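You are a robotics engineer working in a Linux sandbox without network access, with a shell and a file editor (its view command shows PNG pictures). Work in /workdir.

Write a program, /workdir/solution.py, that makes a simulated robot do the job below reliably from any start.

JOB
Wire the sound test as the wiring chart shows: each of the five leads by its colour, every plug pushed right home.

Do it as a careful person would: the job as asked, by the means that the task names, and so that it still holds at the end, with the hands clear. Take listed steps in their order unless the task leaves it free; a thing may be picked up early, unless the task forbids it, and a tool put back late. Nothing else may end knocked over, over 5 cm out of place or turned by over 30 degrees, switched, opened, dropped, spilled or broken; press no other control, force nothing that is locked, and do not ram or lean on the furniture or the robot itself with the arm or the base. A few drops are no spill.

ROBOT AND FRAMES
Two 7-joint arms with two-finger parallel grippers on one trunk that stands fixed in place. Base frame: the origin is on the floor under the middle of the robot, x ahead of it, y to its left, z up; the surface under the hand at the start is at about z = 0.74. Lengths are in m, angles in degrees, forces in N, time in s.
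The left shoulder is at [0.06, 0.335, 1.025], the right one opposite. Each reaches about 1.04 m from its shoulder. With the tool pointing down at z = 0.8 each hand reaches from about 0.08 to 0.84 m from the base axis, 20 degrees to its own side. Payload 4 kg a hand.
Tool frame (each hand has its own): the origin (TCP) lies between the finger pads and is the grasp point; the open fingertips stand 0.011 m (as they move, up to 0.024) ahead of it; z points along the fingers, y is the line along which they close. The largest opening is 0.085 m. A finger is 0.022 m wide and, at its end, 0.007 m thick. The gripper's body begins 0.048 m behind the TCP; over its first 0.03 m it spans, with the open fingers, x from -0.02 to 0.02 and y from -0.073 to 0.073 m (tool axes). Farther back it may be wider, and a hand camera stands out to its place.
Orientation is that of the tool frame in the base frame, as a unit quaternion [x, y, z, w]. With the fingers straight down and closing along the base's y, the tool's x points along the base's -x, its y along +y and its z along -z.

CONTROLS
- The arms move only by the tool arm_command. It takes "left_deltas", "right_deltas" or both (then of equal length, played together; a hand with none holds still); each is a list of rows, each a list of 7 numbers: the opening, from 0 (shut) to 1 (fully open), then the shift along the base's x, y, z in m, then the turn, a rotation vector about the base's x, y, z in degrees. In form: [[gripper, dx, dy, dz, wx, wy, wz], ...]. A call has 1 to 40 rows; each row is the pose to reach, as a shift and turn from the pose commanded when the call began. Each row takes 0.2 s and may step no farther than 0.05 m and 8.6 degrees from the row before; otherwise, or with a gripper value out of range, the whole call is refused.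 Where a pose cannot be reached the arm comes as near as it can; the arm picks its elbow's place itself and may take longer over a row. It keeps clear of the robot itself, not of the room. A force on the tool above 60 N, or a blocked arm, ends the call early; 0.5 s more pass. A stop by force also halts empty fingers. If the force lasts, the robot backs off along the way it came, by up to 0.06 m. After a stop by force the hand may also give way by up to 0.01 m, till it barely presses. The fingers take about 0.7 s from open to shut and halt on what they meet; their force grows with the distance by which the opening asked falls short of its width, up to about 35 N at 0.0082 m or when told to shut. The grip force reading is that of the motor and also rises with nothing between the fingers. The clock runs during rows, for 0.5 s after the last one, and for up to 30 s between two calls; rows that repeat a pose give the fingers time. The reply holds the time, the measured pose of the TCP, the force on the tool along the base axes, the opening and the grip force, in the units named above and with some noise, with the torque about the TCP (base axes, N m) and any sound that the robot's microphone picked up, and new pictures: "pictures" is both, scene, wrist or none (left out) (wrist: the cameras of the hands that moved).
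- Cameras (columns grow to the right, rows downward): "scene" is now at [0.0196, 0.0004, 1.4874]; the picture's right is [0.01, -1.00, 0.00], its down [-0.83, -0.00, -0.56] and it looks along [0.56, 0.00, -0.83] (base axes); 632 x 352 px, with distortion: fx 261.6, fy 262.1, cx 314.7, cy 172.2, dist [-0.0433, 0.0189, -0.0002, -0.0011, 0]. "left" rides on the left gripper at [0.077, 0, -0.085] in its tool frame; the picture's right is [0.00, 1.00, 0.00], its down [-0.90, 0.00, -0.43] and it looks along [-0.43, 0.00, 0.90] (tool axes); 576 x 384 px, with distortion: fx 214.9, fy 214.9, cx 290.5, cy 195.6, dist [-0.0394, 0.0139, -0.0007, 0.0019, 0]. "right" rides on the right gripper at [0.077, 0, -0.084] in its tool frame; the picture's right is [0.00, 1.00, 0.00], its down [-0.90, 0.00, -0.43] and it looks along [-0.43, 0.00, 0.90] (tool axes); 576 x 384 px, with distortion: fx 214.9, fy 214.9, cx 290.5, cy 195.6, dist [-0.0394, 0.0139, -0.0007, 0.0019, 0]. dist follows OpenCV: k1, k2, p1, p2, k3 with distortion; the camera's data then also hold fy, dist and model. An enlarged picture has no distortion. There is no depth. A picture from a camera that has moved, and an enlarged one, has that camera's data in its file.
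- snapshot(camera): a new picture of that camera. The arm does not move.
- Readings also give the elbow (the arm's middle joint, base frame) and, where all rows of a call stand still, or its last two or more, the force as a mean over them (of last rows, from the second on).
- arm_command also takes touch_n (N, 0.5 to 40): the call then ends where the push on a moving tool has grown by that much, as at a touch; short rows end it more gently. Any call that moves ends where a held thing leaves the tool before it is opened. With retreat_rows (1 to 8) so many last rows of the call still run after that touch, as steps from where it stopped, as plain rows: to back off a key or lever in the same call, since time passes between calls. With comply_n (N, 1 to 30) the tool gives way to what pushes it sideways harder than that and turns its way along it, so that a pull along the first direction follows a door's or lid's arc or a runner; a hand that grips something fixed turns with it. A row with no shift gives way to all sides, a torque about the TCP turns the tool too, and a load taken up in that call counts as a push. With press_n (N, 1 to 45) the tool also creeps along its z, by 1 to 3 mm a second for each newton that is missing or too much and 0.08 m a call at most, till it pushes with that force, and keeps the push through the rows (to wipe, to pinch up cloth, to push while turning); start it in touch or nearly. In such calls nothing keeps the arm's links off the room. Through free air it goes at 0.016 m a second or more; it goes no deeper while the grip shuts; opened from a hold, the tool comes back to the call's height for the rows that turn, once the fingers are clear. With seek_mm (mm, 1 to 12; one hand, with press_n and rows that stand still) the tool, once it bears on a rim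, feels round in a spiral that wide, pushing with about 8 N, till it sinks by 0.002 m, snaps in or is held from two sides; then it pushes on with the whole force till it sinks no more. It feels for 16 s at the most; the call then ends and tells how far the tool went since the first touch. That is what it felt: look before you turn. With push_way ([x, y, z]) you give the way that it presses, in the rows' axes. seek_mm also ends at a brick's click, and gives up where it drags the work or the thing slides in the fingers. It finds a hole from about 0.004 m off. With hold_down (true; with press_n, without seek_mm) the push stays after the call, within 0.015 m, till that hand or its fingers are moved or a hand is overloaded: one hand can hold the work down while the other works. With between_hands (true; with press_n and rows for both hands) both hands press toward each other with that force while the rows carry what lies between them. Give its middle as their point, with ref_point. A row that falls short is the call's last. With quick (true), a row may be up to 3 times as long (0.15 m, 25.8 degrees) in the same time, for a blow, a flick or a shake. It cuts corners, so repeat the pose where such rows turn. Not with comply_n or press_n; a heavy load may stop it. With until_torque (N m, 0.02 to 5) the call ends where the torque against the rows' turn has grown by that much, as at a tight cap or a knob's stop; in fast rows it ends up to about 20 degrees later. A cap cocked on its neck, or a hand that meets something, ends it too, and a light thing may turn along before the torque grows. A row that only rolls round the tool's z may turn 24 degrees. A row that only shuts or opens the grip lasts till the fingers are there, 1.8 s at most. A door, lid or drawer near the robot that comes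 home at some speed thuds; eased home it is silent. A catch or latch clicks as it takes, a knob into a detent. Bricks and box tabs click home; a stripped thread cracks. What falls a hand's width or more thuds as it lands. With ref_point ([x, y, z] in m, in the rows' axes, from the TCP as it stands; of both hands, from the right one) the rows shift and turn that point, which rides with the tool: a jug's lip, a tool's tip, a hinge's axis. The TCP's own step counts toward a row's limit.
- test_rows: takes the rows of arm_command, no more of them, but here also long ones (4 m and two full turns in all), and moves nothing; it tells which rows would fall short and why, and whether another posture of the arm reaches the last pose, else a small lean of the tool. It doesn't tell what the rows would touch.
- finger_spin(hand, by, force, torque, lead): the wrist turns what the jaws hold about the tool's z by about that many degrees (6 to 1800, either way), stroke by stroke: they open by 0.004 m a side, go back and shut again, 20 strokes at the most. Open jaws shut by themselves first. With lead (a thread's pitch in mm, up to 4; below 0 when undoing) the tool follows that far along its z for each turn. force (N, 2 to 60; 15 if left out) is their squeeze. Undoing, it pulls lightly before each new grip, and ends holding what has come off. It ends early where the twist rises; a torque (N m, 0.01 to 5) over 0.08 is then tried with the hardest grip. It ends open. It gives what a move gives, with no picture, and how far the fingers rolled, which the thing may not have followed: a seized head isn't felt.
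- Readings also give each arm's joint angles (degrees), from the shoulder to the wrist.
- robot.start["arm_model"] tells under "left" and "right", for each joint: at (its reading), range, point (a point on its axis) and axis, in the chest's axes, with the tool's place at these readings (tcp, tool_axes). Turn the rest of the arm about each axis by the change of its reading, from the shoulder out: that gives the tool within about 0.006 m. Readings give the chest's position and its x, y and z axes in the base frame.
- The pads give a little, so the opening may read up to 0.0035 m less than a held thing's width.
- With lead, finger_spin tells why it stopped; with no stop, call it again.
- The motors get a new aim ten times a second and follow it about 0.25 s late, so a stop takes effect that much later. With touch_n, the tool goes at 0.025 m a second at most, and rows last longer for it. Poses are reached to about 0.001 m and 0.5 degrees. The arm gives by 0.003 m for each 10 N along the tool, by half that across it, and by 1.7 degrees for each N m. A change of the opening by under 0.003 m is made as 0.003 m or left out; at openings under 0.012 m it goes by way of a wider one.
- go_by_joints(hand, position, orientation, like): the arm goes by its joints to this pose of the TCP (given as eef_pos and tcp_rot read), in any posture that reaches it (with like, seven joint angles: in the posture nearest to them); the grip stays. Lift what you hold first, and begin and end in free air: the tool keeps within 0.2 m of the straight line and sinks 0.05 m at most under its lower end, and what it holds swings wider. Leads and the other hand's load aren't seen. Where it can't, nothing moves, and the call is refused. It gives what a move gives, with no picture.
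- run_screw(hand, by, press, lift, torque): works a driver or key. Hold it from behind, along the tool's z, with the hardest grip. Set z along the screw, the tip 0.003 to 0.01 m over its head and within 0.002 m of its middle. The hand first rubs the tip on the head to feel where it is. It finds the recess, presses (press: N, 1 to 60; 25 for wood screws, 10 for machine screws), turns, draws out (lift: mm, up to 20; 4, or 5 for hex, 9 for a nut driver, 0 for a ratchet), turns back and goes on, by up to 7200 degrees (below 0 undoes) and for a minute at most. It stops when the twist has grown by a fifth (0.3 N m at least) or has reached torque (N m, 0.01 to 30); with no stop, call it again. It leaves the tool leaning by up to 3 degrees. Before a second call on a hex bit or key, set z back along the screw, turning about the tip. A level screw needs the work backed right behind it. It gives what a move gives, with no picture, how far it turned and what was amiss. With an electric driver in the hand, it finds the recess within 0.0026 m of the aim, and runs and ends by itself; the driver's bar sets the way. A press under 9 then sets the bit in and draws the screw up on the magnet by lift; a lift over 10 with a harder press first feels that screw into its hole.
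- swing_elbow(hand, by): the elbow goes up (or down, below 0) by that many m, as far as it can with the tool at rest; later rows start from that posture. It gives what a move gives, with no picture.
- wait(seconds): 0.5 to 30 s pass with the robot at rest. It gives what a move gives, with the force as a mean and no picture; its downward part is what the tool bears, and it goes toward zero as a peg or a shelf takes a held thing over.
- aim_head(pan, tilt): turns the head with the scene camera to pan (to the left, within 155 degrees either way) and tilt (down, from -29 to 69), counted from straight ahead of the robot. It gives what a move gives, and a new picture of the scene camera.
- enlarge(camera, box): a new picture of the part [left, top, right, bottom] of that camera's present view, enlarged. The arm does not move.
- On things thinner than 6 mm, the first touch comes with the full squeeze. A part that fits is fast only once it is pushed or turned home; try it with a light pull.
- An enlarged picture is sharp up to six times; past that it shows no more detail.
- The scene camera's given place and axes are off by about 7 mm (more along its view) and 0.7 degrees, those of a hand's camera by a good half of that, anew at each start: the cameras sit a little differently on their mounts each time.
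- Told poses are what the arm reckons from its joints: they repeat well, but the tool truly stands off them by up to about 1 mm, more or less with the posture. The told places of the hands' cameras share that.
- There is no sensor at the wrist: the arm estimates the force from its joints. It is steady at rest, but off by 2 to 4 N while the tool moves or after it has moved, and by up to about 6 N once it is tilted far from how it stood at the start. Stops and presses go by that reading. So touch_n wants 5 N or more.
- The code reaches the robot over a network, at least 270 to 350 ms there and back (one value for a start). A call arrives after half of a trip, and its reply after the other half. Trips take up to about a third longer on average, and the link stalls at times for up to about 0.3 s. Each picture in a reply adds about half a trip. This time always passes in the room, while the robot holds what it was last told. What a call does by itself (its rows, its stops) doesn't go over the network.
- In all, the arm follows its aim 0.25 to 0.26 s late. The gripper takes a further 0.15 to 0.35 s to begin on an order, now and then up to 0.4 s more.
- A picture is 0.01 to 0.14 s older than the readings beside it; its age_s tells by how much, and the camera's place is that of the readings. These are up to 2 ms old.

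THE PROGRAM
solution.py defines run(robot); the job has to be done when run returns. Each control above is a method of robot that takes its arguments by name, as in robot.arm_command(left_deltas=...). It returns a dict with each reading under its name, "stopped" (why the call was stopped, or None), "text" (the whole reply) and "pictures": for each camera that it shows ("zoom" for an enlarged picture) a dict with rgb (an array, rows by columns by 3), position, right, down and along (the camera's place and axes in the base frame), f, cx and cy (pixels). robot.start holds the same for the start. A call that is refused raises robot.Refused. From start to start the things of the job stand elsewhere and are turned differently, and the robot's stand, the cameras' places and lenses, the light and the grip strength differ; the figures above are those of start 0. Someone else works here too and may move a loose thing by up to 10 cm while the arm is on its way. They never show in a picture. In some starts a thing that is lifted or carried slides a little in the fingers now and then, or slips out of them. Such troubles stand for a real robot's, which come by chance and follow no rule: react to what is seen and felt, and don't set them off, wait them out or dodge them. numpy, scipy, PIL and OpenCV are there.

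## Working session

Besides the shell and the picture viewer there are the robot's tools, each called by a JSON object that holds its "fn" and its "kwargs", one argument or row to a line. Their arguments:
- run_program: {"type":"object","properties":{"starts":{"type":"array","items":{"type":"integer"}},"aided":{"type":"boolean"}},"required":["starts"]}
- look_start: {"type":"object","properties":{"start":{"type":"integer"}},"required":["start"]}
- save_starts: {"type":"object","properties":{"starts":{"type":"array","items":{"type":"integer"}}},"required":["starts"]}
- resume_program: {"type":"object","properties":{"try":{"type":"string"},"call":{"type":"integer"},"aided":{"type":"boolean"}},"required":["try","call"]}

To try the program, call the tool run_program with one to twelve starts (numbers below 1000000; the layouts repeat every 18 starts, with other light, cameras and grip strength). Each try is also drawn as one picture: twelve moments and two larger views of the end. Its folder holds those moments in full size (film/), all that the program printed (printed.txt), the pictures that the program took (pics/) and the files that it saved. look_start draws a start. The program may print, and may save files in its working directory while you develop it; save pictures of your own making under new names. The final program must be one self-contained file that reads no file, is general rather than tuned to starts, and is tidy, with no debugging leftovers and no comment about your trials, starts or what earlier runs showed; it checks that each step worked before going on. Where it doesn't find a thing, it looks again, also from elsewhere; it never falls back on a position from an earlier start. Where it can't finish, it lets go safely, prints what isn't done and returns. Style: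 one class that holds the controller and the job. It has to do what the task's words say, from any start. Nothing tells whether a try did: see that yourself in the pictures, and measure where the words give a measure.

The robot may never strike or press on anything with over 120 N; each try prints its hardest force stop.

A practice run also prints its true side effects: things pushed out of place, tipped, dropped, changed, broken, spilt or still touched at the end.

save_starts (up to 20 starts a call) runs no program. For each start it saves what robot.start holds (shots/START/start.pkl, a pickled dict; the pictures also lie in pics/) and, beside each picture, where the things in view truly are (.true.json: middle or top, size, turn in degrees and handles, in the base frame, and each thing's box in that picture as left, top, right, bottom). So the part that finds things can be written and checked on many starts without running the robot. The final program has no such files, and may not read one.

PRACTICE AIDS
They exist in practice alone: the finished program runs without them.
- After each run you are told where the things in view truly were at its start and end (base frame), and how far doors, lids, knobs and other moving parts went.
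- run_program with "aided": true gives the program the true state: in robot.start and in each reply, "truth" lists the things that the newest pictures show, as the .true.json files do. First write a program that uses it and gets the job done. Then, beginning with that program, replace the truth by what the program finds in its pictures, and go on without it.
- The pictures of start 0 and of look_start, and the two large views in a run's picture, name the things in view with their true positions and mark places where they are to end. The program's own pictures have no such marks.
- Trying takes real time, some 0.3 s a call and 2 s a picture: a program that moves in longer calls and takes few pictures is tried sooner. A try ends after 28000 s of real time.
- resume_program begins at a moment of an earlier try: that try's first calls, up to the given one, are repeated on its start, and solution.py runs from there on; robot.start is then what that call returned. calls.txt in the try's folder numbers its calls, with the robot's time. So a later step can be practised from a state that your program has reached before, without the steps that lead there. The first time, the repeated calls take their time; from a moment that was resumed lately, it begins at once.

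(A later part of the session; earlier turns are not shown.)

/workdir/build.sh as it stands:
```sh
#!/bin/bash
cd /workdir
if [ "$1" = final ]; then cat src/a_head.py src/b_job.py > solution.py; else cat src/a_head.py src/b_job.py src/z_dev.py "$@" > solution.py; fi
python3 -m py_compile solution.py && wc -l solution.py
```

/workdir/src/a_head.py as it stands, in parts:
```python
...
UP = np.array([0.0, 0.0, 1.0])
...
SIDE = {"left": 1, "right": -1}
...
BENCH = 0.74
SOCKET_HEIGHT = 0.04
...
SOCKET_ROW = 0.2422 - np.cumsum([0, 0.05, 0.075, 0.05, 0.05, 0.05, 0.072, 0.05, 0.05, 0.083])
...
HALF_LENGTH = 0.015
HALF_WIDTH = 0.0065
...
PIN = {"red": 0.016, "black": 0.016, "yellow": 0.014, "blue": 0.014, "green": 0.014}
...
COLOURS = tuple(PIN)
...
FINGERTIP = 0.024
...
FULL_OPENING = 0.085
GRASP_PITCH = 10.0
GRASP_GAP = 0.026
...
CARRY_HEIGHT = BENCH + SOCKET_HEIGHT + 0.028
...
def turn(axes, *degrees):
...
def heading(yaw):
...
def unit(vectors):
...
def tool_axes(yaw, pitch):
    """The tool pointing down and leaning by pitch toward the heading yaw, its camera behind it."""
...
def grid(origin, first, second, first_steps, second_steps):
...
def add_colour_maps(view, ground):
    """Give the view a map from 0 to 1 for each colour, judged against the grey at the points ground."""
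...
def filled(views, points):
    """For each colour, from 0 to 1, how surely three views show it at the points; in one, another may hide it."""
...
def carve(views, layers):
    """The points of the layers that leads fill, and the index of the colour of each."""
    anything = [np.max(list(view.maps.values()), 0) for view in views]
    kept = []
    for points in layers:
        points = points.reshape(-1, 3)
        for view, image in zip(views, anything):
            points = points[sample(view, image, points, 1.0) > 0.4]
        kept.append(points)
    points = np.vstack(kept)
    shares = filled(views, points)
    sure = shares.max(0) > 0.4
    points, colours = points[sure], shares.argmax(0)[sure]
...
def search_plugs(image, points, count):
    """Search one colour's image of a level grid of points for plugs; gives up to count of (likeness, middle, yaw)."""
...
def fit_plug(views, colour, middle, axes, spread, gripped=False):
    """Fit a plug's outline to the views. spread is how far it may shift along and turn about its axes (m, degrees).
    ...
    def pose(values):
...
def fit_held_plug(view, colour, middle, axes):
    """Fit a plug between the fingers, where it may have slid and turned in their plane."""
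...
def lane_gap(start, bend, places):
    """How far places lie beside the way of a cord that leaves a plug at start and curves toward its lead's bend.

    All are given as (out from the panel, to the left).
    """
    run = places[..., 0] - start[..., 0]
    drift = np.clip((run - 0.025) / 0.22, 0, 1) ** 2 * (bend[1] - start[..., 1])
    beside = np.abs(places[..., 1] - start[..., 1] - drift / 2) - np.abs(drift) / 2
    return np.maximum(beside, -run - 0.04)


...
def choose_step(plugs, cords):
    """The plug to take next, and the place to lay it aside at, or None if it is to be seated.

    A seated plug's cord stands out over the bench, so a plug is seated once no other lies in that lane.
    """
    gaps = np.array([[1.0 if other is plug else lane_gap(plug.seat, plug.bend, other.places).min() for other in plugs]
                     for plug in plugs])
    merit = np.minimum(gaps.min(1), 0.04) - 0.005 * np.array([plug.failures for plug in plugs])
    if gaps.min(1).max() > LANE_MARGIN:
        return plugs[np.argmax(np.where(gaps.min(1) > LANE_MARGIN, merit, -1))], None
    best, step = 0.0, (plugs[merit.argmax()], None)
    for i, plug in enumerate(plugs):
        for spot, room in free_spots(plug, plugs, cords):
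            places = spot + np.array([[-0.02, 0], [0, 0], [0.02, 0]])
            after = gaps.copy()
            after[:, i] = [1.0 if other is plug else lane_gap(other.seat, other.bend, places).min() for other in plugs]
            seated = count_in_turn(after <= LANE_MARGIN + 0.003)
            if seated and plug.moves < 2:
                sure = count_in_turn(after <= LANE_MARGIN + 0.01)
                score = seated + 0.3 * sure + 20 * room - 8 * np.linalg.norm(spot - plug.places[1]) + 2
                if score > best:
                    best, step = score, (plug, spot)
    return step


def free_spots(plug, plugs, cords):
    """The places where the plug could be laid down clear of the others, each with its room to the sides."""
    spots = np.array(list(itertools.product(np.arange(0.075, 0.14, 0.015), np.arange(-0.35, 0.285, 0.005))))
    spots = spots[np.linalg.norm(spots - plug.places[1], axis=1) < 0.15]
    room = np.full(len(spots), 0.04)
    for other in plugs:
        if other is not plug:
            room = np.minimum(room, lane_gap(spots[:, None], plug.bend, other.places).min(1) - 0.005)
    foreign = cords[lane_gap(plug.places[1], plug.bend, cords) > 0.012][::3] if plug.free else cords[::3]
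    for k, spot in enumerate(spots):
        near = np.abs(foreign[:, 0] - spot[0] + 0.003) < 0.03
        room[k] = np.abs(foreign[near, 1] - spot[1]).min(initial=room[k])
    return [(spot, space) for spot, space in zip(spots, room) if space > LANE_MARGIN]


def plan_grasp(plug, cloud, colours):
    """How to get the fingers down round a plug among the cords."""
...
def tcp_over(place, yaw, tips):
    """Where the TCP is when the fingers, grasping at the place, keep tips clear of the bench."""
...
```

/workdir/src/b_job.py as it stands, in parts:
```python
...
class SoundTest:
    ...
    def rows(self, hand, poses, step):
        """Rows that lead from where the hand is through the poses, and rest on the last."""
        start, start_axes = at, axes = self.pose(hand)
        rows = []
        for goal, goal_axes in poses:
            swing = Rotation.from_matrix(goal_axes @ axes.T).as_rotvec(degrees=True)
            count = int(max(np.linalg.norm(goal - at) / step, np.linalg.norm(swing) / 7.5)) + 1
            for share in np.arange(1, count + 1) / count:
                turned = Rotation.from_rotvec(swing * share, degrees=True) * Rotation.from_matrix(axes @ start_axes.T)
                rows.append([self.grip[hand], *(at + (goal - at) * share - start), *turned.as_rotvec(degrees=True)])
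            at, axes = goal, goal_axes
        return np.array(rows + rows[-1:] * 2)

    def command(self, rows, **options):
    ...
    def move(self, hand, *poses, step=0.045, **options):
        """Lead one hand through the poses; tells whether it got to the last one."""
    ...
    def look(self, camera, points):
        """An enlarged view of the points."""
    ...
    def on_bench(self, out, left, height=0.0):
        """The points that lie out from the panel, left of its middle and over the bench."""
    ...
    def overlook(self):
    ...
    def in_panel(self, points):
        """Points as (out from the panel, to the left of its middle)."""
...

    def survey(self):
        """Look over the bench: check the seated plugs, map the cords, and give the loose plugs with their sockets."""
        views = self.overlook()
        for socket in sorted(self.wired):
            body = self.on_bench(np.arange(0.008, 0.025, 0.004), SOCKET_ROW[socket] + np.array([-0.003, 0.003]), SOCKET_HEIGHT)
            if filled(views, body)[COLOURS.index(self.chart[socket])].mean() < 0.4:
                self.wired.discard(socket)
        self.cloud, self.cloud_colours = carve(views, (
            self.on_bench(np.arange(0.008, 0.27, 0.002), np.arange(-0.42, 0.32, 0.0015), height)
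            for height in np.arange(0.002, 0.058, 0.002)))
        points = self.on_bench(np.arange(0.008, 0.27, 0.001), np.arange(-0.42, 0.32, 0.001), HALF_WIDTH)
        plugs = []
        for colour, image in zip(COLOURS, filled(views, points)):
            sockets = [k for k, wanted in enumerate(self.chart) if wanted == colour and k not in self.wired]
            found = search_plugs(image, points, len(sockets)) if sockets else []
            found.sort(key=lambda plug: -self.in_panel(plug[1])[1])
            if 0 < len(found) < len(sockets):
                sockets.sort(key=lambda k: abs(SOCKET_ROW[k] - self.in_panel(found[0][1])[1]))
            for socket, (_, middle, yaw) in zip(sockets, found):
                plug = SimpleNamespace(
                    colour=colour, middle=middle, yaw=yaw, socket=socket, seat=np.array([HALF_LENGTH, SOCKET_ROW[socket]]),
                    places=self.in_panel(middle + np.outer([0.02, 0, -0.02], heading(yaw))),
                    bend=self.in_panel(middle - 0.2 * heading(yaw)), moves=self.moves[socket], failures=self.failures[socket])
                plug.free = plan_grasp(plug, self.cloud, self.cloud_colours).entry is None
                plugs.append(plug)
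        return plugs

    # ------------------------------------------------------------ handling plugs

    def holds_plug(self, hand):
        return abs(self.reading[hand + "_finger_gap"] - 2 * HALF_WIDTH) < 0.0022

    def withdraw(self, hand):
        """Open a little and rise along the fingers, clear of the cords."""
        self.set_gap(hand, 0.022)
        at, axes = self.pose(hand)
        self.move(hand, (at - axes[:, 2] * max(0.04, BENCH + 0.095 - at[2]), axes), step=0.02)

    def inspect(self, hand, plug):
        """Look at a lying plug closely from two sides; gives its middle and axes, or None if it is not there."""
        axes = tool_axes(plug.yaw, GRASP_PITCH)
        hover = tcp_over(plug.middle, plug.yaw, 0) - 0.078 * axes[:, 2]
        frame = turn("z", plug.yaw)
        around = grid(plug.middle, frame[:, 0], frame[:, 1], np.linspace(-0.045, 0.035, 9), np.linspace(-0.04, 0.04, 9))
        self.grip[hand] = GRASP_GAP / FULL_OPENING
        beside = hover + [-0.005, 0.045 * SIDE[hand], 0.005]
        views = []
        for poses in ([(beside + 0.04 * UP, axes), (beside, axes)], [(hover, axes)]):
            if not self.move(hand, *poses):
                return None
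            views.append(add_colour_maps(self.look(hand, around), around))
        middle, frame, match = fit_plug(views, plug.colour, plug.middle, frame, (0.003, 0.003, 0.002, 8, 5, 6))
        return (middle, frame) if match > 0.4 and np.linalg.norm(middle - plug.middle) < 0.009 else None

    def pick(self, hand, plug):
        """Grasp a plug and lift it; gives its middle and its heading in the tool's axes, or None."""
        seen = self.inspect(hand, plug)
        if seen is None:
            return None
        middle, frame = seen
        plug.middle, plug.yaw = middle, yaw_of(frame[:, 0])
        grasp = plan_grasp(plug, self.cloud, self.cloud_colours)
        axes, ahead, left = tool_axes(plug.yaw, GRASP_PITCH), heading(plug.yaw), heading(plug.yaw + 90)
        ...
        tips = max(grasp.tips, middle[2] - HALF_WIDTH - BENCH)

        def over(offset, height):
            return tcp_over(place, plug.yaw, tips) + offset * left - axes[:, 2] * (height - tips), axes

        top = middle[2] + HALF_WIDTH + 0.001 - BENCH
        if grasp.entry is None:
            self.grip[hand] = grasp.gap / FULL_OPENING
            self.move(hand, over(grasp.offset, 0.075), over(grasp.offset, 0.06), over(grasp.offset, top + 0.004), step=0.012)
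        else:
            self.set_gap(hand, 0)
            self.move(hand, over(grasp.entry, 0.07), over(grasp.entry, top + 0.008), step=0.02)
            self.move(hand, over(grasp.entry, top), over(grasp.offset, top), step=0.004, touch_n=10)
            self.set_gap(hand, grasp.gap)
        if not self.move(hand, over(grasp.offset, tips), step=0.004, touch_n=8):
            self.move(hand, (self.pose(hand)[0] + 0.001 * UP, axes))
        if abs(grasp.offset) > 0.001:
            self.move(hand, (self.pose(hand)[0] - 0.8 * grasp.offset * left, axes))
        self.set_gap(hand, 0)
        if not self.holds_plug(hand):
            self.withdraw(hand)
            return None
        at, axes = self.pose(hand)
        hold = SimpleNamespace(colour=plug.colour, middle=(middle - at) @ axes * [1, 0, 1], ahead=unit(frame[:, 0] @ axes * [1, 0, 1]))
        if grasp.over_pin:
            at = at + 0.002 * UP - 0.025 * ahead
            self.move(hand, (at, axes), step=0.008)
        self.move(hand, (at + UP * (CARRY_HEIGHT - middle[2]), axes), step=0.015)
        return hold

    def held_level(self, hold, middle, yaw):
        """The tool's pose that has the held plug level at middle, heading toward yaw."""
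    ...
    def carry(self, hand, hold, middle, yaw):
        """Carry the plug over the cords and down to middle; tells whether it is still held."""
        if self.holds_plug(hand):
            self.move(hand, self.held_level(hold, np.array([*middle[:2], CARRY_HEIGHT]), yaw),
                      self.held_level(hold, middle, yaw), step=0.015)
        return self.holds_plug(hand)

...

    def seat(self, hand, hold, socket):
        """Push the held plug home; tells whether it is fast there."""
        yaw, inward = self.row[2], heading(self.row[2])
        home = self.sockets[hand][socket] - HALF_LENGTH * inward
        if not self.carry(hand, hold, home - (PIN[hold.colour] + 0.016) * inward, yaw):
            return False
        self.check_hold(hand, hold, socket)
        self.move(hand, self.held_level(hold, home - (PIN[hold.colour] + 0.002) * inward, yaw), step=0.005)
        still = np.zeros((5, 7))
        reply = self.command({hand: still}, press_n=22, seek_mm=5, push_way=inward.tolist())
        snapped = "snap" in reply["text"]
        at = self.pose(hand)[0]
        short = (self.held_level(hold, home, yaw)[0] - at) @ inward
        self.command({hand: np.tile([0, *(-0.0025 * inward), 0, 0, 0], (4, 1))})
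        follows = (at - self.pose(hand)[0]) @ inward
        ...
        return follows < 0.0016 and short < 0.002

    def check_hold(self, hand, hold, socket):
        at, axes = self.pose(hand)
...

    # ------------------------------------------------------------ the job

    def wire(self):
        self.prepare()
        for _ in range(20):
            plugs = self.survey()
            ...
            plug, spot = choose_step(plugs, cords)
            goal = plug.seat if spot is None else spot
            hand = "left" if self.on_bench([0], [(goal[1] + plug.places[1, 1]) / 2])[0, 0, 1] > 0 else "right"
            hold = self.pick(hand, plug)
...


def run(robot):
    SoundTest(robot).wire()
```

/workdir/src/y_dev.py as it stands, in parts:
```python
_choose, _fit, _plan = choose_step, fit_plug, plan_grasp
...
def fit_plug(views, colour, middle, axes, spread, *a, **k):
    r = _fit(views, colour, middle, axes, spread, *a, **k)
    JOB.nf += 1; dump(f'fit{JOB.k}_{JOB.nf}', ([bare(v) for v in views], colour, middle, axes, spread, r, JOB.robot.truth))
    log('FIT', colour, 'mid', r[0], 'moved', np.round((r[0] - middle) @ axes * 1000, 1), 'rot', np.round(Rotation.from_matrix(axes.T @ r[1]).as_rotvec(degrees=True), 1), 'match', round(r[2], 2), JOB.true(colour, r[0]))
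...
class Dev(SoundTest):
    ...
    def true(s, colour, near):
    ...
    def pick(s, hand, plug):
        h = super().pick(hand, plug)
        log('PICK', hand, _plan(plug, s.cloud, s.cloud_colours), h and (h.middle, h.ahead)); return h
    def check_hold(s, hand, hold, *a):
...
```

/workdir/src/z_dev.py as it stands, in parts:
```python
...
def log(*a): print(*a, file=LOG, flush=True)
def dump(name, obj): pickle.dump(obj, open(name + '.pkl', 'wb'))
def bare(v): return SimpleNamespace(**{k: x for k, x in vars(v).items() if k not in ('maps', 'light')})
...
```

View /workdir/tmp/m.png

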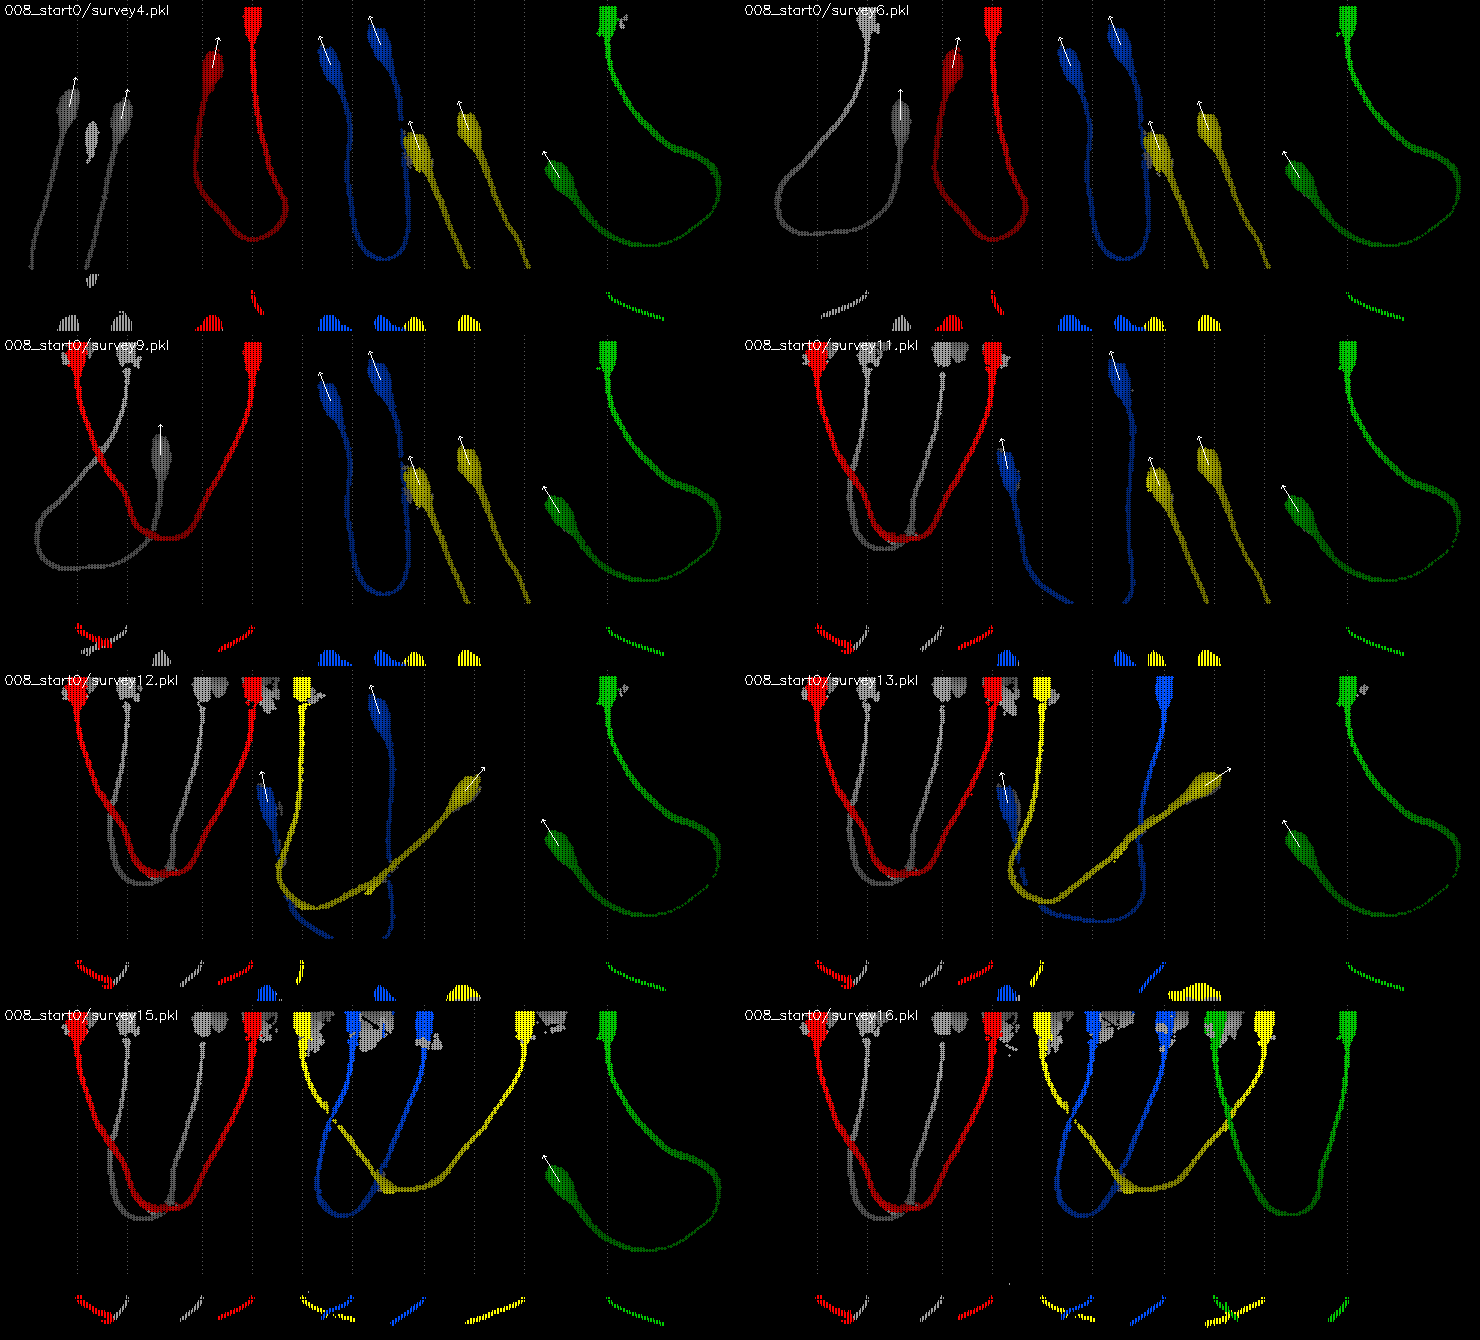

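```bash
cd /workdir && python3 - <<'E'
s=open('src/a_head.py').read()
s=s.replace("drift = np.clip((run - 0.025) / 0.22, 0, 1) ** 2 * (bend[1] - start[..., 1])","drift = np.clip((run - 0.04) / 0.18, 0, 1) * (bend[1] - start[..., 1])")
s=s.replace('''    gaps = np.array([[1.0 if other is plug else lane_gap(plug.seat, plug.bend, other.places).min() for other in plugs]
                     for plug in plugs])
''','''
    def gap(plug, places):
        return min(lane_gap(start, bend, places).min() for start, bend in plug.lanes)

    gaps = np.array([[1.0 if other is plug else gap(plug, other.places) for other in plugs] for plug in plugs])
''')
s=s.replace("else lane_gap(other.seat, other.bend, places).min() for other in plugs]","else gap(other, places) for other in plugs]")
s=s.replace('''                score = seated + 0.3 * sure + 20 * room - 8 * np.linalg.norm(spot - plug.places[1]) + 2
''','''                way = spot - plug.places[1]
                score = 3 + seated + 0.3 * sure + 20 * room - 8 * np.linalg.norm(way) - 15 * max(way[0], 0)
''')
s=s.replace("np.arange(0.075, 0.14, 0.015)","np.arange(0.065, 0.14, 0.015)")
open('src/a_head.py','w').write(s)

s=open('src/b_job.py').read()
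a=s.index("    def survey(self):"); b=s.index("    # ------------------------------------------------------------ handling plugs")
s=s[:a]+'''    def survey(self):
        """Look over the bench: check the seated plugs, map the cords, and give the loose plugs with their sockets."""
        views = self.overlook()
        for socket in sorted(self.wired):
            body = self.on_bench(np.arange(0.008, 0.025, 0.004), SOCKET_ROW[socket] + np.array([-0.003, 0.003]), SOCKET_HEIGHT)
            if filled(views, body)[COLOURS.index(self.chart[socket])].mean() < 0.4:
                self.wired.discard(socket)
        self.map_cords(views)
        return [plug for colour in COLOURS for plug in self.loose_plugs(views, colour)]

    def map_cords(self, views):
        cloud, colours = carve(views, (self.on_bench(np.arange(0.008, 0.27, 0.002), np.arange(-0.42, 0.32, 0.0015), height)
                                       for height in np.arange(0.002, 0.058, 0.002)))
        out, left = self.in_panel(cloud).T
        shade = (colours == COLOURS.index("black")) & (out < 0.05)
        for socket in self.wired:
            shade &= np.abs(left - SOCKET_ROW[socket]) > 0.008
        self.cloud, self.cloud_colours = cloud[~shade], colours[~shade]

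    def loose_plugs(self, views, colour):
        """The plugs of one lead that are not seated, each with its socket and the lanes that seating it will cover."""
        pair = [k for k, wanted in enumerate(self.chart) if wanted == colour]
        sockets = [k for k in pair if k not in self.wired]
        found = []
        for height in HALF_WIDTH + np.arange(0, 0.043, 0.007):
            if sum(likeness > 0.75 for likeness, _, _ in found) < len(sockets):
                points = self.on_bench(np.arange(0.008, 0.27, 0.001), np.arange(-0.42, 0.32, 0.001), height)
                image = filled(views, points)[COLOURS.index(colour)]
                if height > 0.02:
                    image[:45] = 0
                found = best_plugs(found + search_plugs(image, points, len(sockets)), len(sockets))
        found.sort(key=lambda plug: -self.in_panel(plug[1])[1])
        if 0 < len(found) < len(sockets):
            sockets.sort(key=lambda k: abs(SOCKET_ROW[k] - self.in_panel(found[0][1])[1]))
        plugs = []
        for socket, (_, middle, yaw) in zip(sockets, found):
            bend = self.in_panel(middle - 0.2 * heading(yaw))
            if len(sockets) == 2:
                lanes = [(np.array([HALF_LENGTH, SOCKET_ROW[socket]]), bend)]
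            else:
                lanes = [(np.array([HALF_LENGTH, SOCKET_ROW[k]]), np.array([0.2, SOCKET_ROW[pair].mean()])) for k in pair]
            plug = SimpleNamespace(colour=colour, middle=middle, yaw=yaw, socket=socket, bend=bend, lanes=lanes,
                                   places=self.in_panel(middle + np.outer([0.02, 0, -0.02], heading(yaw))),
                                   moves=self.moves[socket], failures=self.failures[socket])
            plug.free = plan_grasp(plug, self.cloud, self.cloud_colours).entry is None
            plugs.append(plug)
        return plugs

'''+s[b:]
a=s.index("    def inspect(self"); b=s.index("    def pick(self")
s=s[:a]+'''    def inspect(self, hand, plug):
        """Look at a lying plug closely, if need be from two sides; gives its middle and axes, or None if it is not there."""
        axes, frame = tool_axes(plug.yaw, GRASP_PITCH), turn("z", plug.yaw)
        hover = tcp_over(plug.middle, plug.yaw, plug.middle[2] - HALF_WIDTH - BENCH) - 0.078 * axes[:, 2]
        around = grid(plug.middle, frame[:, 0], frame[:, 1], np.linspace(-0.045, 0.035, 9), np.linspace(-0.04, 0.04, 9))
        self.grip[hand] = GRASP_GAP / FULL_OPENING
        views = []
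        for poses in ([(hover + 0.04 * UP, axes), (hover, axes)], [(hover + frame @ [0.005, 0.04 * SIDE[hand], 0.02], axes)]):
            if not self.move(hand, *poses):
                return None
            views.append(add_colour_maps(self.look(hand, around), around))
            middle, fitted, match = fit_plug(views, plug.colour, plug.middle, frame, (0.003, 0.003, 0.001, 3, 3, 6))
            if match > 0.75:
                break
        return (middle, fitted) if match > 0.4 and np.linalg.norm(middle - plug.middle) < 0.009 else None

'''+s[b:]
a=s.index("    def seat(self"); b=s.index("    # ------------------------------------------------------------ the job")
s=s[:a]+'''    def check_hold(self, hand, hold):
        """Look how the plug sits between the fingers and correct hold; tells whether it is fit to be pushed."""
        at, axes = self.pose(hand)
        middle, ahead, left = at + axes @ hold.middle, axes @ hold.ahead, axes[:, 1]
        view = self.look(hand, grid(middle, ahead, left, [-0.045, 0.06], [-0.02, 0.02]))
        add_colour_maps(view, grid(middle, ahead, left, np.linspace(-0.04, -0.025, 4), np.linspace(-0.025, 0.025, 11)))
        middle, frame, match = fit_held_plug(view, hold.colour, middle, np.c_[ahead, left, np.cross(ahead, left)])
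        if match < 0.55:
            return False
        hold.middle, hold.ahead = (middle - at) @ axes, unit(frame[:, 0] @ axes * [1, 0, 1])
        return (hold.middle[2] < FINGERTIP + 0.003 and -0.014 < hold.middle[0] < 0.003
                and -2 < np.degrees(np.arctan2(hold.ahead[2], -hold.ahead[0])) < 28)

    def seat(self, hand, hold, socket):
        """Push the held plug home; tells whether it is fast there. If not, it is left in front of the socket."""
        yaw, inward = self.row[2], heading(self.row[2])
        home = self.sockets[hand][socket] - HALF_LENGTH * inward
        before = home - (PIN[hold.colour] + 0.016) * inward
        if not self.carry(hand, hold, before, yaw):
            return False
        for force in (22, 30):
            if not self.check_hold(hand, hold):
                return False
            self.move(hand, self.held_level(hold, before + 0.014 * inward, yaw), step=0.005)
            if not self.holds_plug(hand):
                return False
            snapped = "snap" in self.command({hand: np.zeros((5, 7))}, press_n=force, seek_mm=4, push_way=inward.tolist())["text"]
            at = self.pose(hand)[0]
            short = (self.held_level(hold, home, yaw)[0] - at) @ inward
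            self.command({hand: np.tile([0, *(-0.0025 * inward), 0, 0, 0], (3, 1))})
            follows = (at - self.pose(hand)[0]) @ inward
            log('SEAT', hold.colour, socket, 'snap', snapped, 'short', round(short * 1000, 1), 'follows', round(follows * 1000, 1), 'off', np.round((at - self.held_level(hold, home, yaw)[0]) * 1000, 1))
            if snapped and follows < 0.0016 and short < 0.003:
                return True
            at, axes = self.pose(hand)
            self.move(hand, (at - inward * max(0.008, PIN[hold.colour] + 0.008 - short), axes),
                      self.held_level(hold, before, yaw), step=0.005)
            if not self.holds_plug(hand):
                return False
        return False

'''+s[b:]
s=s.replace("goal = plug.seat if spot is None else spot","goal = SOCKET_ROW[plug.socket] if spot is None else spot[1]").replace("[(goal[1] + plug.places[1, 1]) / 2]","[(goal + plug.places[1, 1]) / 2]")
s=s.replace('''                if self.holds_plug(hand):
                    at, axes = self.pose(hand)
                    self.move(hand, (at - 0.03 * heading(self.row[2]), axes), step=0.005)
''','')
s=s.replace('''        if self.holds_plug(hand):
            self.move(hand, self.held_level(hold, np.array([*middle[:2], CARRY_HEIGHT]), yaw),
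                      self.held_level(hold, middle, yaw), step=0.015)
''','''        at, axes = self.pose(hand)
        if self.holds_plug(hand):
            self.move(hand, (at + UP * (CARRY_HEIGHT - (at + axes @ hold.middle)[2]), axes),
                      self.held_level(hold, np.array([*middle[:2], CARRY_HEIGHT]), yaw),
                      self.held_level(hold, middle, yaw), step=0.018)
''')
s=s.replace('''            at = at + 0.002 * UP - 0.025 * ahead
            self.move(hand, (at, axes), step=0.008)
        self.move(hand, (at + UP * (CARRY_HEIGHT - middle[2]), axes), step=0.015)
''','''            self.move(hand, (at + 0.002 * UP - 0.025 * ahead, axes), step=0.008)
''')
s=s.replace("return abs(self.reading[hand + \"_finger_gap\"] - 2 * HALF_WIDTH) < 0.0022","return abs(self.reading[hand + \"_finger_gap\"] - 2 * HALF_WIDTH) < 0.0025")
s=s.replace("over(grasp.offset, 0.075), over(grasp.offset, 0.06), over(grasp.offset, top + 0.004), step=0.012)","over(grasp.offset, top + 0.06), over(grasp.offset, top + 0.002), step=0.02)")
open('src/b_job.py','w').write(s)

s=open('src/a_head.py').read()
s=s.replace('''    kept = []
    for plug in sorted(found, key=lambda p: -p[0]):''','''    return best_plugs(found, count)


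def best_plugs(found, count):
    """The likeliest count of the plugs found, without those that are part of a likelier one."""
    kept = []
    for plug in sorted(found, key=lambda p: -p[0]):''')
open('src/a_head.py','w').write(s)

s=open('src/y_dev.py').read()
a=s.index("    def check_hold"); b=s.index("def run(robot)")
s=s[:a]+'''    def look(s, *a):
        s.lastview = super().look(*a); return s.lastview
    def check_hold(s, hand, hold):
        at, axes = s.pose(hand); was = SimpleNamespace(**vars(hold)); s.inhold = True
        ok = super().check_hold(hand, hold); s.inhold = False; s.nf += 1
        log('HOLD', ok, 'match', s.match, 'slid', np.round(axes @ (hold.middle - was.middle) * 1000, 1), 'tilt %.1f' % np.degrees(np.arcsin((axes @ hold.ahead)[2])), np.round(hold.middle * 1000, 1), s.true(hold.colour, at + axes @ hold.middle))
        dump(f'hold{s.k}_{s.nf}', (bare(s.lastview), was, at, axes, s.robot.truth, at)); return ok
'''+s[b:]
s=s.replace("    JOB.nf += 1; dump(f'fit","    if k.get('gripped'): JOB.match = round(r[2], 2); return r\n    JOB.nf += 1; dump(f'fit")
s=s.replace("log('PICK', hand, _plan(plug, s.cloud, s.cloud_colours), h and (h.middle, h.ahead)); return h","g = _plan(plug, s.cloud, s.cloud_colours)\n        log('PICK', hand, 'ok' if h else 'FAILED', *[f'{k}={v if v is None else round(float(v) * 1000, 1)}' for k, v in vars(g).items()]); return h")
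open('src/y_dev.py','w').write(s)
E
cat > sumlog.py <<'E'
import sys,re
for d in sys.argv[1:]:
    print('==',d); out=[]; L=open(d+'/log.txt').read().split('\n')
    for l in L:
        if l.startswith('STEP'):
            w=l.split(); out.append(f"\n{w[1]}:{w[2]}{w[3]}"+(' stage'+''.join(w[6:]) if w[4]=='stage' else ''))
        elif l.startswith('FIT'):
            m=float(re.search(r'match (\S+)',l)[1]); mv=re.search(r'moved (\[.*?\])',l)[1]
            if m<.8 or max(abs(float(x)) for x in mv[1:-1].split())>3.5: out.append(f' FIT {m} {mv}')
        elif l.startswith('PICK'):
            room=float(re.search(r'room=(\S+)',l)[1])
            if 'FAILED' in l or room<20 or 'tips=4' in l or 'over_pin=1' in l: out.append(' '+l)
        elif l.startswith('HOLD'):
            sl=[float(x) for x in re.search(r'slid \[(.*?)\]',l)[1].split()]; t=float(re.search(r'tilt (\S+)',l)[1])
            if 'False' in l or max(map(abs,sl))>2.5 or abs(t)>4.5: out.append(' '+l)
        elif l.startswith('SEAT'):
            if 'False' in l: out.append(' '+l)
            else: out.append(' ok'+re.sub(r'\s+',' ',l.split('off')[1]))
        elif l.startswith('    #'):
            if ('stopped' in l and 'it sank' not in l) or 'thud' in l or 'short' in l: out.append(' '+re.sub(r"\{.*?\}| F\[.*?\]",'',l.strip())[:230])
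        elif l and not l.startswith('  loose'): out.append('\n'+l[:200])
    print(re.sub(r'(ok \[[^\]]*\]|stage\S*)\n',r'\1 | ',''.join(out).strip()))
E
./build.sh src/y_dev.py
```

```text
991 solution.py
```

{"fn": "run_program", "kwargs": {
  "starts": [1,2,3,4],
  "aided": true
}}

```text
start 1: the program ran to its end; ended at 610 s after 332 calls; force stops 0; side effects: none; picture: runs/009_start1/film.png
truly, at the start (base frame, m): red lead middle [0.43, 0.072, 0.743]; red plug middle [0.554, 0.096, 0.747], turned -91.0 degrees; red plug middle [0.553, 0.042, 0.747], turned -91.0 degrees; black lead middle [0.409, 0.232, 0.743]; black plug middle [0.534, 0.253, 0.747], turned -93.0 degrees; black plug middle [0.531, 0.199, 0.747], turned -93.0 degrees; yellow lead middle [0.398, -0.184, 0.744]; yellow plug middle [0.505, -0.123, 0.747], turned -71.0 degrees; yellow plug middle [0.522, -0.164, 0.747], turned -73.0 degrees; blue lead middle [0.393, -0.007, 0.743]; blue plug middle [0.518, -0.019, 0.747], turned -108.0 degrees; blue plug middle [0.502, -0.07, 0.747], turned -108.0 degrees; green lead middle [0.397, -0.235, 0.743]; green plug middle [0.522, -0.22, 0.747], turned -96.0 degrees; green plug middle [0.516, -0.274, 0.747], turned -96.0 degrees; pressure peg middle [0.484, -0.5, 0.769], turned -90.0 degrees
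truly, at the end (base frame, m): red lead middle [0.494, 0.132, 0.761]; red plug middle [0.61, 0.22, 0.78], turned -90.0 degrees; red plug middle [0.61, 0.045, 0.78], turned -90.0 degrees; black lead middle [0.489, 0.129, 0.76]; black plug middle [0.61, 0.17, 0.78], turned -90.0 degrees; black plug middle [0.61, 0.095, 0.78], turned -90.0 degrees; yellow lead middle [0.48, -0.121, 0.754]; yellow plug middle [0.609, -0.005, 0.78], turned -90.0 degrees; yellow plug middle [0.541, -0.288, 0.747], turned -132.0 degrees; blue lead middle [0.489, -0.08, 0.759]; blue plug middle [0.609, -0.055, 0.78], turned -90.0 degrees; blue plug middle [0.609, -0.127, 0.78], turned -90.0 degrees; green lead middle [0.468, -0.27, 0.752]; green plug middle [0.523, -0.299, 0.747], turned -151.0 degrees; pressure peg middle [0.53, -0.5, 0.769], turned -90.0 degrees; pressure peg middle [0.484, -0.5, 0.769], turned -90.0 degrees
Traceback (most recent call last):
  File "solution.py", line 989, in run
    try: JOB.wire()
         ~~~~~~~~^^
  File "solution.py", line 922, in wire
    raise Unfinished("too many attempts failed")
<run_path>.Unfinished: too many attempts failed

wired 8 rounds 20 real 865

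start 2: the program ran to its end; ended at 385 s after 206 calls; force stops 0; side effects: none; picture: runs/009_start2/film.png
truly, at the start (base frame, m): red lead middle [0.356, 0.227, 0.743]; red plug middle [0.482, 0.225, 0.747], turned -103.0 degrees; red plug middle [0.47, 0.172, 0.747], turned -103.0 degrees; black lead middle [0.354, 0.31, 0.743]; black plug middle [0.478, 0.338, 0.747], turned -89.0 degrees; black plug middle [0.478, 0.284, 0.747], turned -89.0 degrees; yellow lead middle [0.38, 0.013, 0.743]; yellow plug middle [0.499, -0.035, 0.747], turned -122.0 degrees; yellow plug middle [0.463, -0.076, 0.747], turned -122.0 degrees; blue lead middle [0.388, 0.075, 0.744]; blue plug middle [0.507, 0.108, 0.747], turned -84.0 degrees; blue plug middle [0.514, 0.057, 0.747], turned -88.0 degrees; green lead middle [0.32, -0.181, 0.743]; green plug middle [0.444, -0.161, 0.747], turned -93.0 degrees; green plug middle [0.441, -0.215, 0.747], turned -93.0 degrees; pressure peg middle [0.526, -0.4, 0.769], turned -90.0 degrees
truly, at the end (base frame, m): red lead middle [0.444, 0.231, 0.761]; red plug middle [0.56, 0.32, 0.78], turned -90.0 degrees; red plug middle [0.56, 0.145, 0.78], turned -90.0 degrees; black lead middle [0.439, 0.235, 0.76]; black plug middle [0.56, 0.27, 0.78], turned -90.0 degrees; black plug middle [0.56, 0.195, 0.78], turned -90.0 degrees; yellow lead middle [0.45, -0.017, 0.763]; yellow plug middle [0.559, 0.095, 0.78], turned -90.0 degrees; yellow plug middle [0.559, -0.127, 0.78], turned -90.0 degrees; blue lead middle [0.44, 0.024, 0.76]; blue plug middle [0.559, 0.045, 0.78], turned -90.0 degrees; blue plug middle [0.559, -0.027, 0.78], turned -90.0 degrees; green lead middle [0.441, -0.142, 0.761]; green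 plug middle [0.559, -0.077, 0.78], turned -90.0 degrees; green plug middle [0.559, -0.21, 0.78], turned -90.0 degrees; pressure peg middle [0.434, -0.4, 0.769], turned -90.0 degrees
wired 10 rounds 13 real 576

start 3: the program ran to its end; ended at 528 s after 260 calls; force stops 0; side effects: none; picture: runs/009_start3/film.png
truly, at the start (base frame, m): red lead middle [0.318, 0.09, 0.743]; red plug middle [0.437, 0.133, 0.747], turned -77.0 degrees; red plug middle [0.444, 0.08, 0.747], turned -86.0 degrees; black lead middle [0.33, 0.163, 0.744]; black plug middle [0.42, 0.253, 0.747], turned -57.0 degrees; black plug middle [0.447, 0.207, 0.747], turned -59.0 degrees; yellow lead middle [0.303, -0.11, 0.743]; yellow plug middle [0.428, -0.113, 0.747], turned -104.0 degrees; yellow plug middle [0.415, -0.166, 0.747], turned -104.0 degrees; blue lead middle [0.293, -0.001, 0.743]; blue plug middle [0.42, 0.008, 0.747], turned -95.0 degrees; blue plug middle [0.408, -0.043, 0.747], turned -103.0 degrees; green lead middle [0.354, -0.385, 0.743]; green plug middle [0.441, -0.295, 0.747], turned -57.0 degrees; green plug middle [0.471, -0.34, 0.747], turned -57.0 degrees; pressure peg middle [0.476, -0.5, 0.769], turned -90.0 degrees
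truly, at the end (base frame, m): red lead middle [0.396, 0.129, 0.761]; red plug middle [0.51, 0.22, 0.78], turned -90.0 degrees; red plug middle [0.51, 0.045, 0.78], turned -90.0 degrees; black lead middle [0.4, 0.164, 0.766]; black plug middle [0.51, 0.17, 0.78], turned -90.0 degrees; black plug middle [0.51, 0.095, 0.78], turned -90.0 degrees; yellow lead middle [0.401, -0.117, 0.76]; yellow plug middle [0.509, -0.005, 0.78], turned -90.0 degrees; yellow plug middle [0.509, -0.227, 0.78], turned -90.0 degrees; blue lead middle [0.39, -0.079, 0.759]; blue plug middle [0.509, -0.055, 0.78], turned -90.0 degrees; blue plug middle [0.509, -0.127, 0.78], turned -90.0 degrees; green lead middle [0.391, -0.241, 0.76]; green plug middle [0.509, -0.177, 0.78], turned -90.0 degrees; green plug middle [0.509, -0.31, 0.78], turned -90.0 degrees; pressure peg middle [0.384, -0.5, 0.769], turned -90.0 degrees
wired 10 rounds 16 real 842

start 4: the program ran to its end; ended at 410 s after 210 calls; force stops 0; side effects: none; picture: runs/009_start4/film.png
truly, at the start (base frame, m): red lead middle [0.387, 0.145, 0.743]; red plug middle [0.512, 0.167, 0.747], turned -92.0 degrees; red plug middle [0.51, 0.113, 0.747], turned -92.0 degrees; black lead middle [0.37, 0.259, 0.743]; black plug middle [0.493, 0.289, 0.747], turned -89.0 degrees; black plug middle [0.494, 0.235, 0.747], turned -89.0 degrees; yellow lead middle [0.361, -0.072, 0.743]; yellow plug middle [0.486, -0.081, 0.747], turned -107.0 degrees; yellow plug middle [0.471, -0.133, 0.747], turned -107.0 degrees; blue lead middle [0.369, 0.067, 0.743]; blue plug middle [0.494, 0.053, 0.747], turned -109.0 degrees; blue plug middle [0.477, 0.002, 0.747], turned -109.0 degrees; green lead middle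 [0.383, -0.299, 0.743]; green plug middle [0.502, -0.258, 0.747], turned -84.0 degrees; green plug middle [0.508, -0.312, 0.747], turned -84.0 degrees; pressure peg middle [0.434, -0.45, 0.769], turned -90.0 degrees
truly, at the end (base frame, m): red lead middle [0.444, 0.18, 0.761]; red plug middle [0.56, 0.27, 0.78], turned -90.0 degrees; red plug middle [0.56, 0.095, 0.78], turned -90.0 degrees; black lead middle [0.439, 0.186, 0.76]; black plug middle [0.56, 0.22, 0.78], turned -90.0 degrees; black plug middle [0.56, 0.145, 0.78], turned -90.0 degrees; yellow lead middle [0.45, -0.067, 0.762]; yellow plug middle [0.559, 0.045, 0.78], turned -90.0 degrees; yellow plug middle [0.559, -0.177, 0.78], turned -90.0 degrees; blue lead middle [0.44, -0.025, 0.76]; blue plug middle [0.559, -0.005, 0.78], turned -90.0 degrees; blue plug middle [0.559, -0.077, 0.78], turned -90.0 degrees; green lead middle [0.441, -0.191, 0.761]; green plug middle [0.559, -0.127, 0.78], turned -90.0 degrees; green plug middle [0.559, -0.26, 0.78], turned -90.0 degrees; pressure peg middle [0.434, -0.45, 0.769], turned -90.0 degrees
wired 10 rounds 13 real 613
```

```bash
cd /workdir; python3 sumlog.py runs/009_start*
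```

```text
== runs/009_start1
1:red3 ok [ 1.2 -0.2 1.4] | 2:green9 ok [1.5 0.3 1.8] | 3:black2 stage[0.0950.16] | 4:red0 ok [ 2. -0. 1.4] | 5:black2 ok [1.1 0. 0.9] | 6:black1 ok [1. 0. 1.9] | 7:blue6 stage[0.08-0.065] #120 arm_command  t=237.5 p[0.536, -0.0877, 0.7685] gap 0.0135 ["stopped in row 5 (right hand): the force on the tool changed by as much as was asked; the commanded pose now lies on the row's line, as far along as the tool go"]
8:blue5 ok [1.2 1.4 1.5] | 9:yellow4 ok [1.4 0.7 1.3] | 10:blue6 ok [1.8 0.8 0.8] | 11:green7 stage[0.095-0.245] PICK right ok shift=-2.0 offset=-2.0 gap=22.0 entry=-3.0 room=9.0 tips=4.8 over_pin=0.0 #185 arm_command  t=357.2 p[0.5192, -0.2672, 0.7831] gap 0.0135 ["stopped in row 2 (right hand): the force on the tool changed by as much as was asked; the commanded pose now lies on the row's line, as far along as the tool go"]
12:green7 FIT 0.86 [ 5.9 -1.   3.3] PICK right ok shift=-6.0 offset=0.0 gap=26.0 entry=None room=30.0 tips=4.8 over_pin=1000.0 HOLD False match 0.95 slid [-2.3 -1.   3.4] tilt 6.8 [-5.2 -1.1 17.4] true-est [-1.6  1.1  1.5] yaw 0.0 tilt 99 #201 arm_command  t=389.5 p[0.526, -0.2681, 0.7785] gap 0.0135 ["stopped in row 3 (right hand): the force on the tool changed by as much as was asked; the commanded pose now lies on the row's line, as far along as the tool go"]
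13:yellow8 FIT 0.38 [-6.2  1.3 -0.3] FIT 0.44 [-7.4  1.3  1.5] #216 arm_command  t=416.4 p[0.5362, -0.2769, 0.7789] gap 0.018 ["stopped in row 3 (right hand): the force on the tool changed by as much as was asked; the commanded pose now lies on the row's line, as far along as the tool go"] PICK right FAILED shift=2.0 offset=0.0 gap=18.0 entry=24.0 room=0.1 tips=4.8 over_pin=1000.0
14:yellow8 #231 arm_command  t=441.2 p[0.5382, -0.2769, 0.7788] gap 0.0219 ["stopped in row 4 (right hand): the force on the tool changed by as much as was asked; the commanded pose now lies on the row's line, as far along as the tool go"] PICK right FAILED shift=2.0 offset=2.0 gap=22.0 entry=3.0 room=8.6 tips=4.8 over_pin=0.0
15:yellow8 #247 arm_command  t=467.6 p[0.5378, -0.2766, 0.779] gap 0.0219 ["stopped in row 3 (right hand): the force on the tool changed by as much as was asked; the commanded pose now lies on the row's line, as far along as the tool go"] PICK right FAILED shift=2.0 offset=2.0 gap=22.0 entry=3.0 room=8.3 tips=4.8 over_pin=0.0
16:yellow8 #263 arm_command  t=493.8 p[0.5395, -0.2767, 0.7787] gap 0.0219 ["stopped in row 4 (right hand): the force on the tool changed by as much as was asked; the commanded pose now lies on the row's line, as far along as the tool go"] PICK right FAILED shift=2.0 offset=2.0 gap=22.0 entry=0.0 room=12.3 tips=4.8 over_pin=0.0
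17:yellow8 #279 arm_command  t=520.7 p[0.5396, -0.2777, 0.7789] gap 0.0219 ["stopped in row 4 (right hand): the force on the tool changed by as much as was asked; the commanded pose now lies on the row's line, as far along as the tool go"] PICK right FAILED shift=2.0 offset=2.0 gap=22.0 entry=1.0 room=10.7 tips=4.8 over_pin=0.0
18:yellow8 #295 arm_command  t=547.7 p[0.5339, -0.2783, 0.779] gap 0.0219 ["stopped in row 4 (right hand): the force on the tool changed by as much as was asked; the commanded pose now lies on the row's line, as far along as the tool go"] PICK right FAILED shift=-2.0 offset=2.0 gap=22.0 entry=3.0 room=9.0 tips=4.8 over_pin=1000.0
19:yellow8 #311 arm_command  t=574.6 p[0.5383, -0.279, 0.7789] gap 0.0219 ["stopped in row 3 (right hand): the force on the tool changed by as much as was asked; the commanded pose now lies on the row's line, as far along as the tool go"] PICK right FAILED shift=2.0 offset=2.0 gap=22.0 entry=1.0 room=10.8 tips=4.8 over_pin=0.0
20:yellow8 #327 arm_command  t=601.6 p[0.5342, -0.2832, 0.7788] gap 0.0219 ["stopped in row 3 (right hand): the force on the tool changed by as much as was asked; the commanded pose now lies on the row's line, as far along as the tool go"] PICK right FAILED shift=-2.0 offset=2.0 gap=22.0 entry=4.0 room=7.7 tips=4.8 over_pin=1000.0
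Traceback (most recent call last):
  File "solution.py", line 989, in run
    try: JOB.wire()
         ~~~~~~~~^^
  File "solution.py", line 922, in wire
    raise Unfinished("too many attempts failed")
<run_path>.Unfinished: too many attempts failed
== runs/009_start2
1:green9 ok [1.1 0.2 2. ] | 2:red3 ok [1. 0.4 2. ] | 3:yellow8 ok [1. 0.4 1.7] | 4:green7 ok [1.1 0.9 1.7] | 5:blue6 stage[0.065-0.065] | 6:blue5 ok [1.7 0.2 1.3] | 7:yellow4 ok [1.5 0. 1.4] | 8:blue6 ok [0.8 1. 1.7] | 9:red0 stage[0.0650.165] #152 arm_command  t=292.5 p[0.5009, 0.2428, 0.769] gap 0.0136 ["stopped in row 5 (left hand): the force on the tool changed by as much as was asked; the commanded pose now lies on the row's line, as far along as the tool got"]
10:black2 FIT 0.97 [-5.3  0.2  0.4] ok [0.5 0.5 1.5] | 11:black1 FIT 0.97 [-6.8  0.6  0.3] ok [-0.1 0.6 1.9] | 12:red0 ok [0.4 0.8 2.2]
== runs/009_start3
1:yellow8 ok [1. 0.8 1.6] | 2:green7 ok [0.4 0.5 2.7] | 3:green9 ok [ 1.3 -0.2 2.5] | 4:red3 ok [1.8 0.4 1.7] | 5:black2 ok [0.8 0.4 1.9] | 6:blue6 stage[0.11-0.125] | 7:blue5 ok [1.1 1. 2.3] | 8:yellow4 PICK right ok shift=2.0 offset=2.0 gap=22.0 entry=4.0 room=8.2 tips=4.8 over_pin=0.0 ok [0.8 0.7 1.7] | 9:blue6 ok [0.6 0.7 1.9] | 10:red0 stage[0.0650.225] | 11:black1 stage[0.0650.165] PICK left FAILED shift=-2.0 offset=2.0 gap=22.0 entry=10.0 room=1.6 tips=4.8 over_pin=1000.0
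12:black1 stage[0.0650.165] FIT 0.97 [ 6.3 -2.1 -1. ] PICK left ok shift=-2.0 offset=-2.0 gap=22.0 entry=-11.0 room=0.7 tips=4.8 over_pin=1000.0
13:red0 ok [ 0.9 -0.2 2.5] | 14:black1 FIT 0.67 [-2.9  0.4 -1. ] HOLD True match 0.57 slid [-4.6  1.7  3. ] tilt 9.3 [-0.3  1.7 15. ] true-est [ 3.9 -1.  -1.4] yaw 0.0 tilt 89 SEAT black 1 snap False short 19.2 follows 0.4 off [-19.2  -1.3   1.3] HOLD False match 0.62 slid [-4.2 -0.1  0.8] tilt -4.9 [ 3.4  1.6 12.8] true-est [ 7.3 -1.5 -3.4] yaw 0.0 tilt 80 #233 arm_command  t=467.9 p[0.4735, 0.1561, 0.7662] gap 0.0137 ["stopped in row 4 (left hand): the force on the tool changed by as much as was asked; the commanded pose now lies on the row's line, as far along as the tool got"]
15:black1 SEAT black 1 snap False short 17.6 follows 0.2 off [-17.6  -0.3   0.6] HOLD True match 0.9 slid [ 1.9  0.  -3.6] tilt -8.6 [-5.7  0.6 22.9] true-est [ 0.1 -0.2  0.6] yaw 0.0 tilt 82 ok [6.3 0.1 1.9]
== runs/009_start4
1:yellow8 ok [0.6 0.2 2.1] | 2:green7 ok [0.9 0.5 2.7] | 3:green9 ok [0.9 0.5 2. ] | 4:red3 ok [ 1. -0.1 0.7] | 5:blue6 stage[0.095-0.065] #91 arm_command  t=187.1 p[0.4716, -0.0374, 0.7679] gap 0.0136 ["stopped in row 5 (right hand): the force on the tool changed by as much as was asked; the commanded pose now lies on the row's line, as far along as the tool go"]
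6:blue5 ok [ 0.2 -0.2 1.3] | 7:yellow4 PICK right ok shift=2.0 offset=-2.0 gap=22.0 entry=-3.0 room=8.7 tips=4.8 over_pin=0.0 ok [1.2 0.5 1.9] | 8:blue6 ok [0.8 0.8 2. ] | 9:red0 stage[0.0650.165] | 10:black2 ok [0.4 0. 2. ] | 11:black1 ok [ 0.6 -0.3 2.2] | 12:red0 ok [ 1.3 -0.4 0.9]
```

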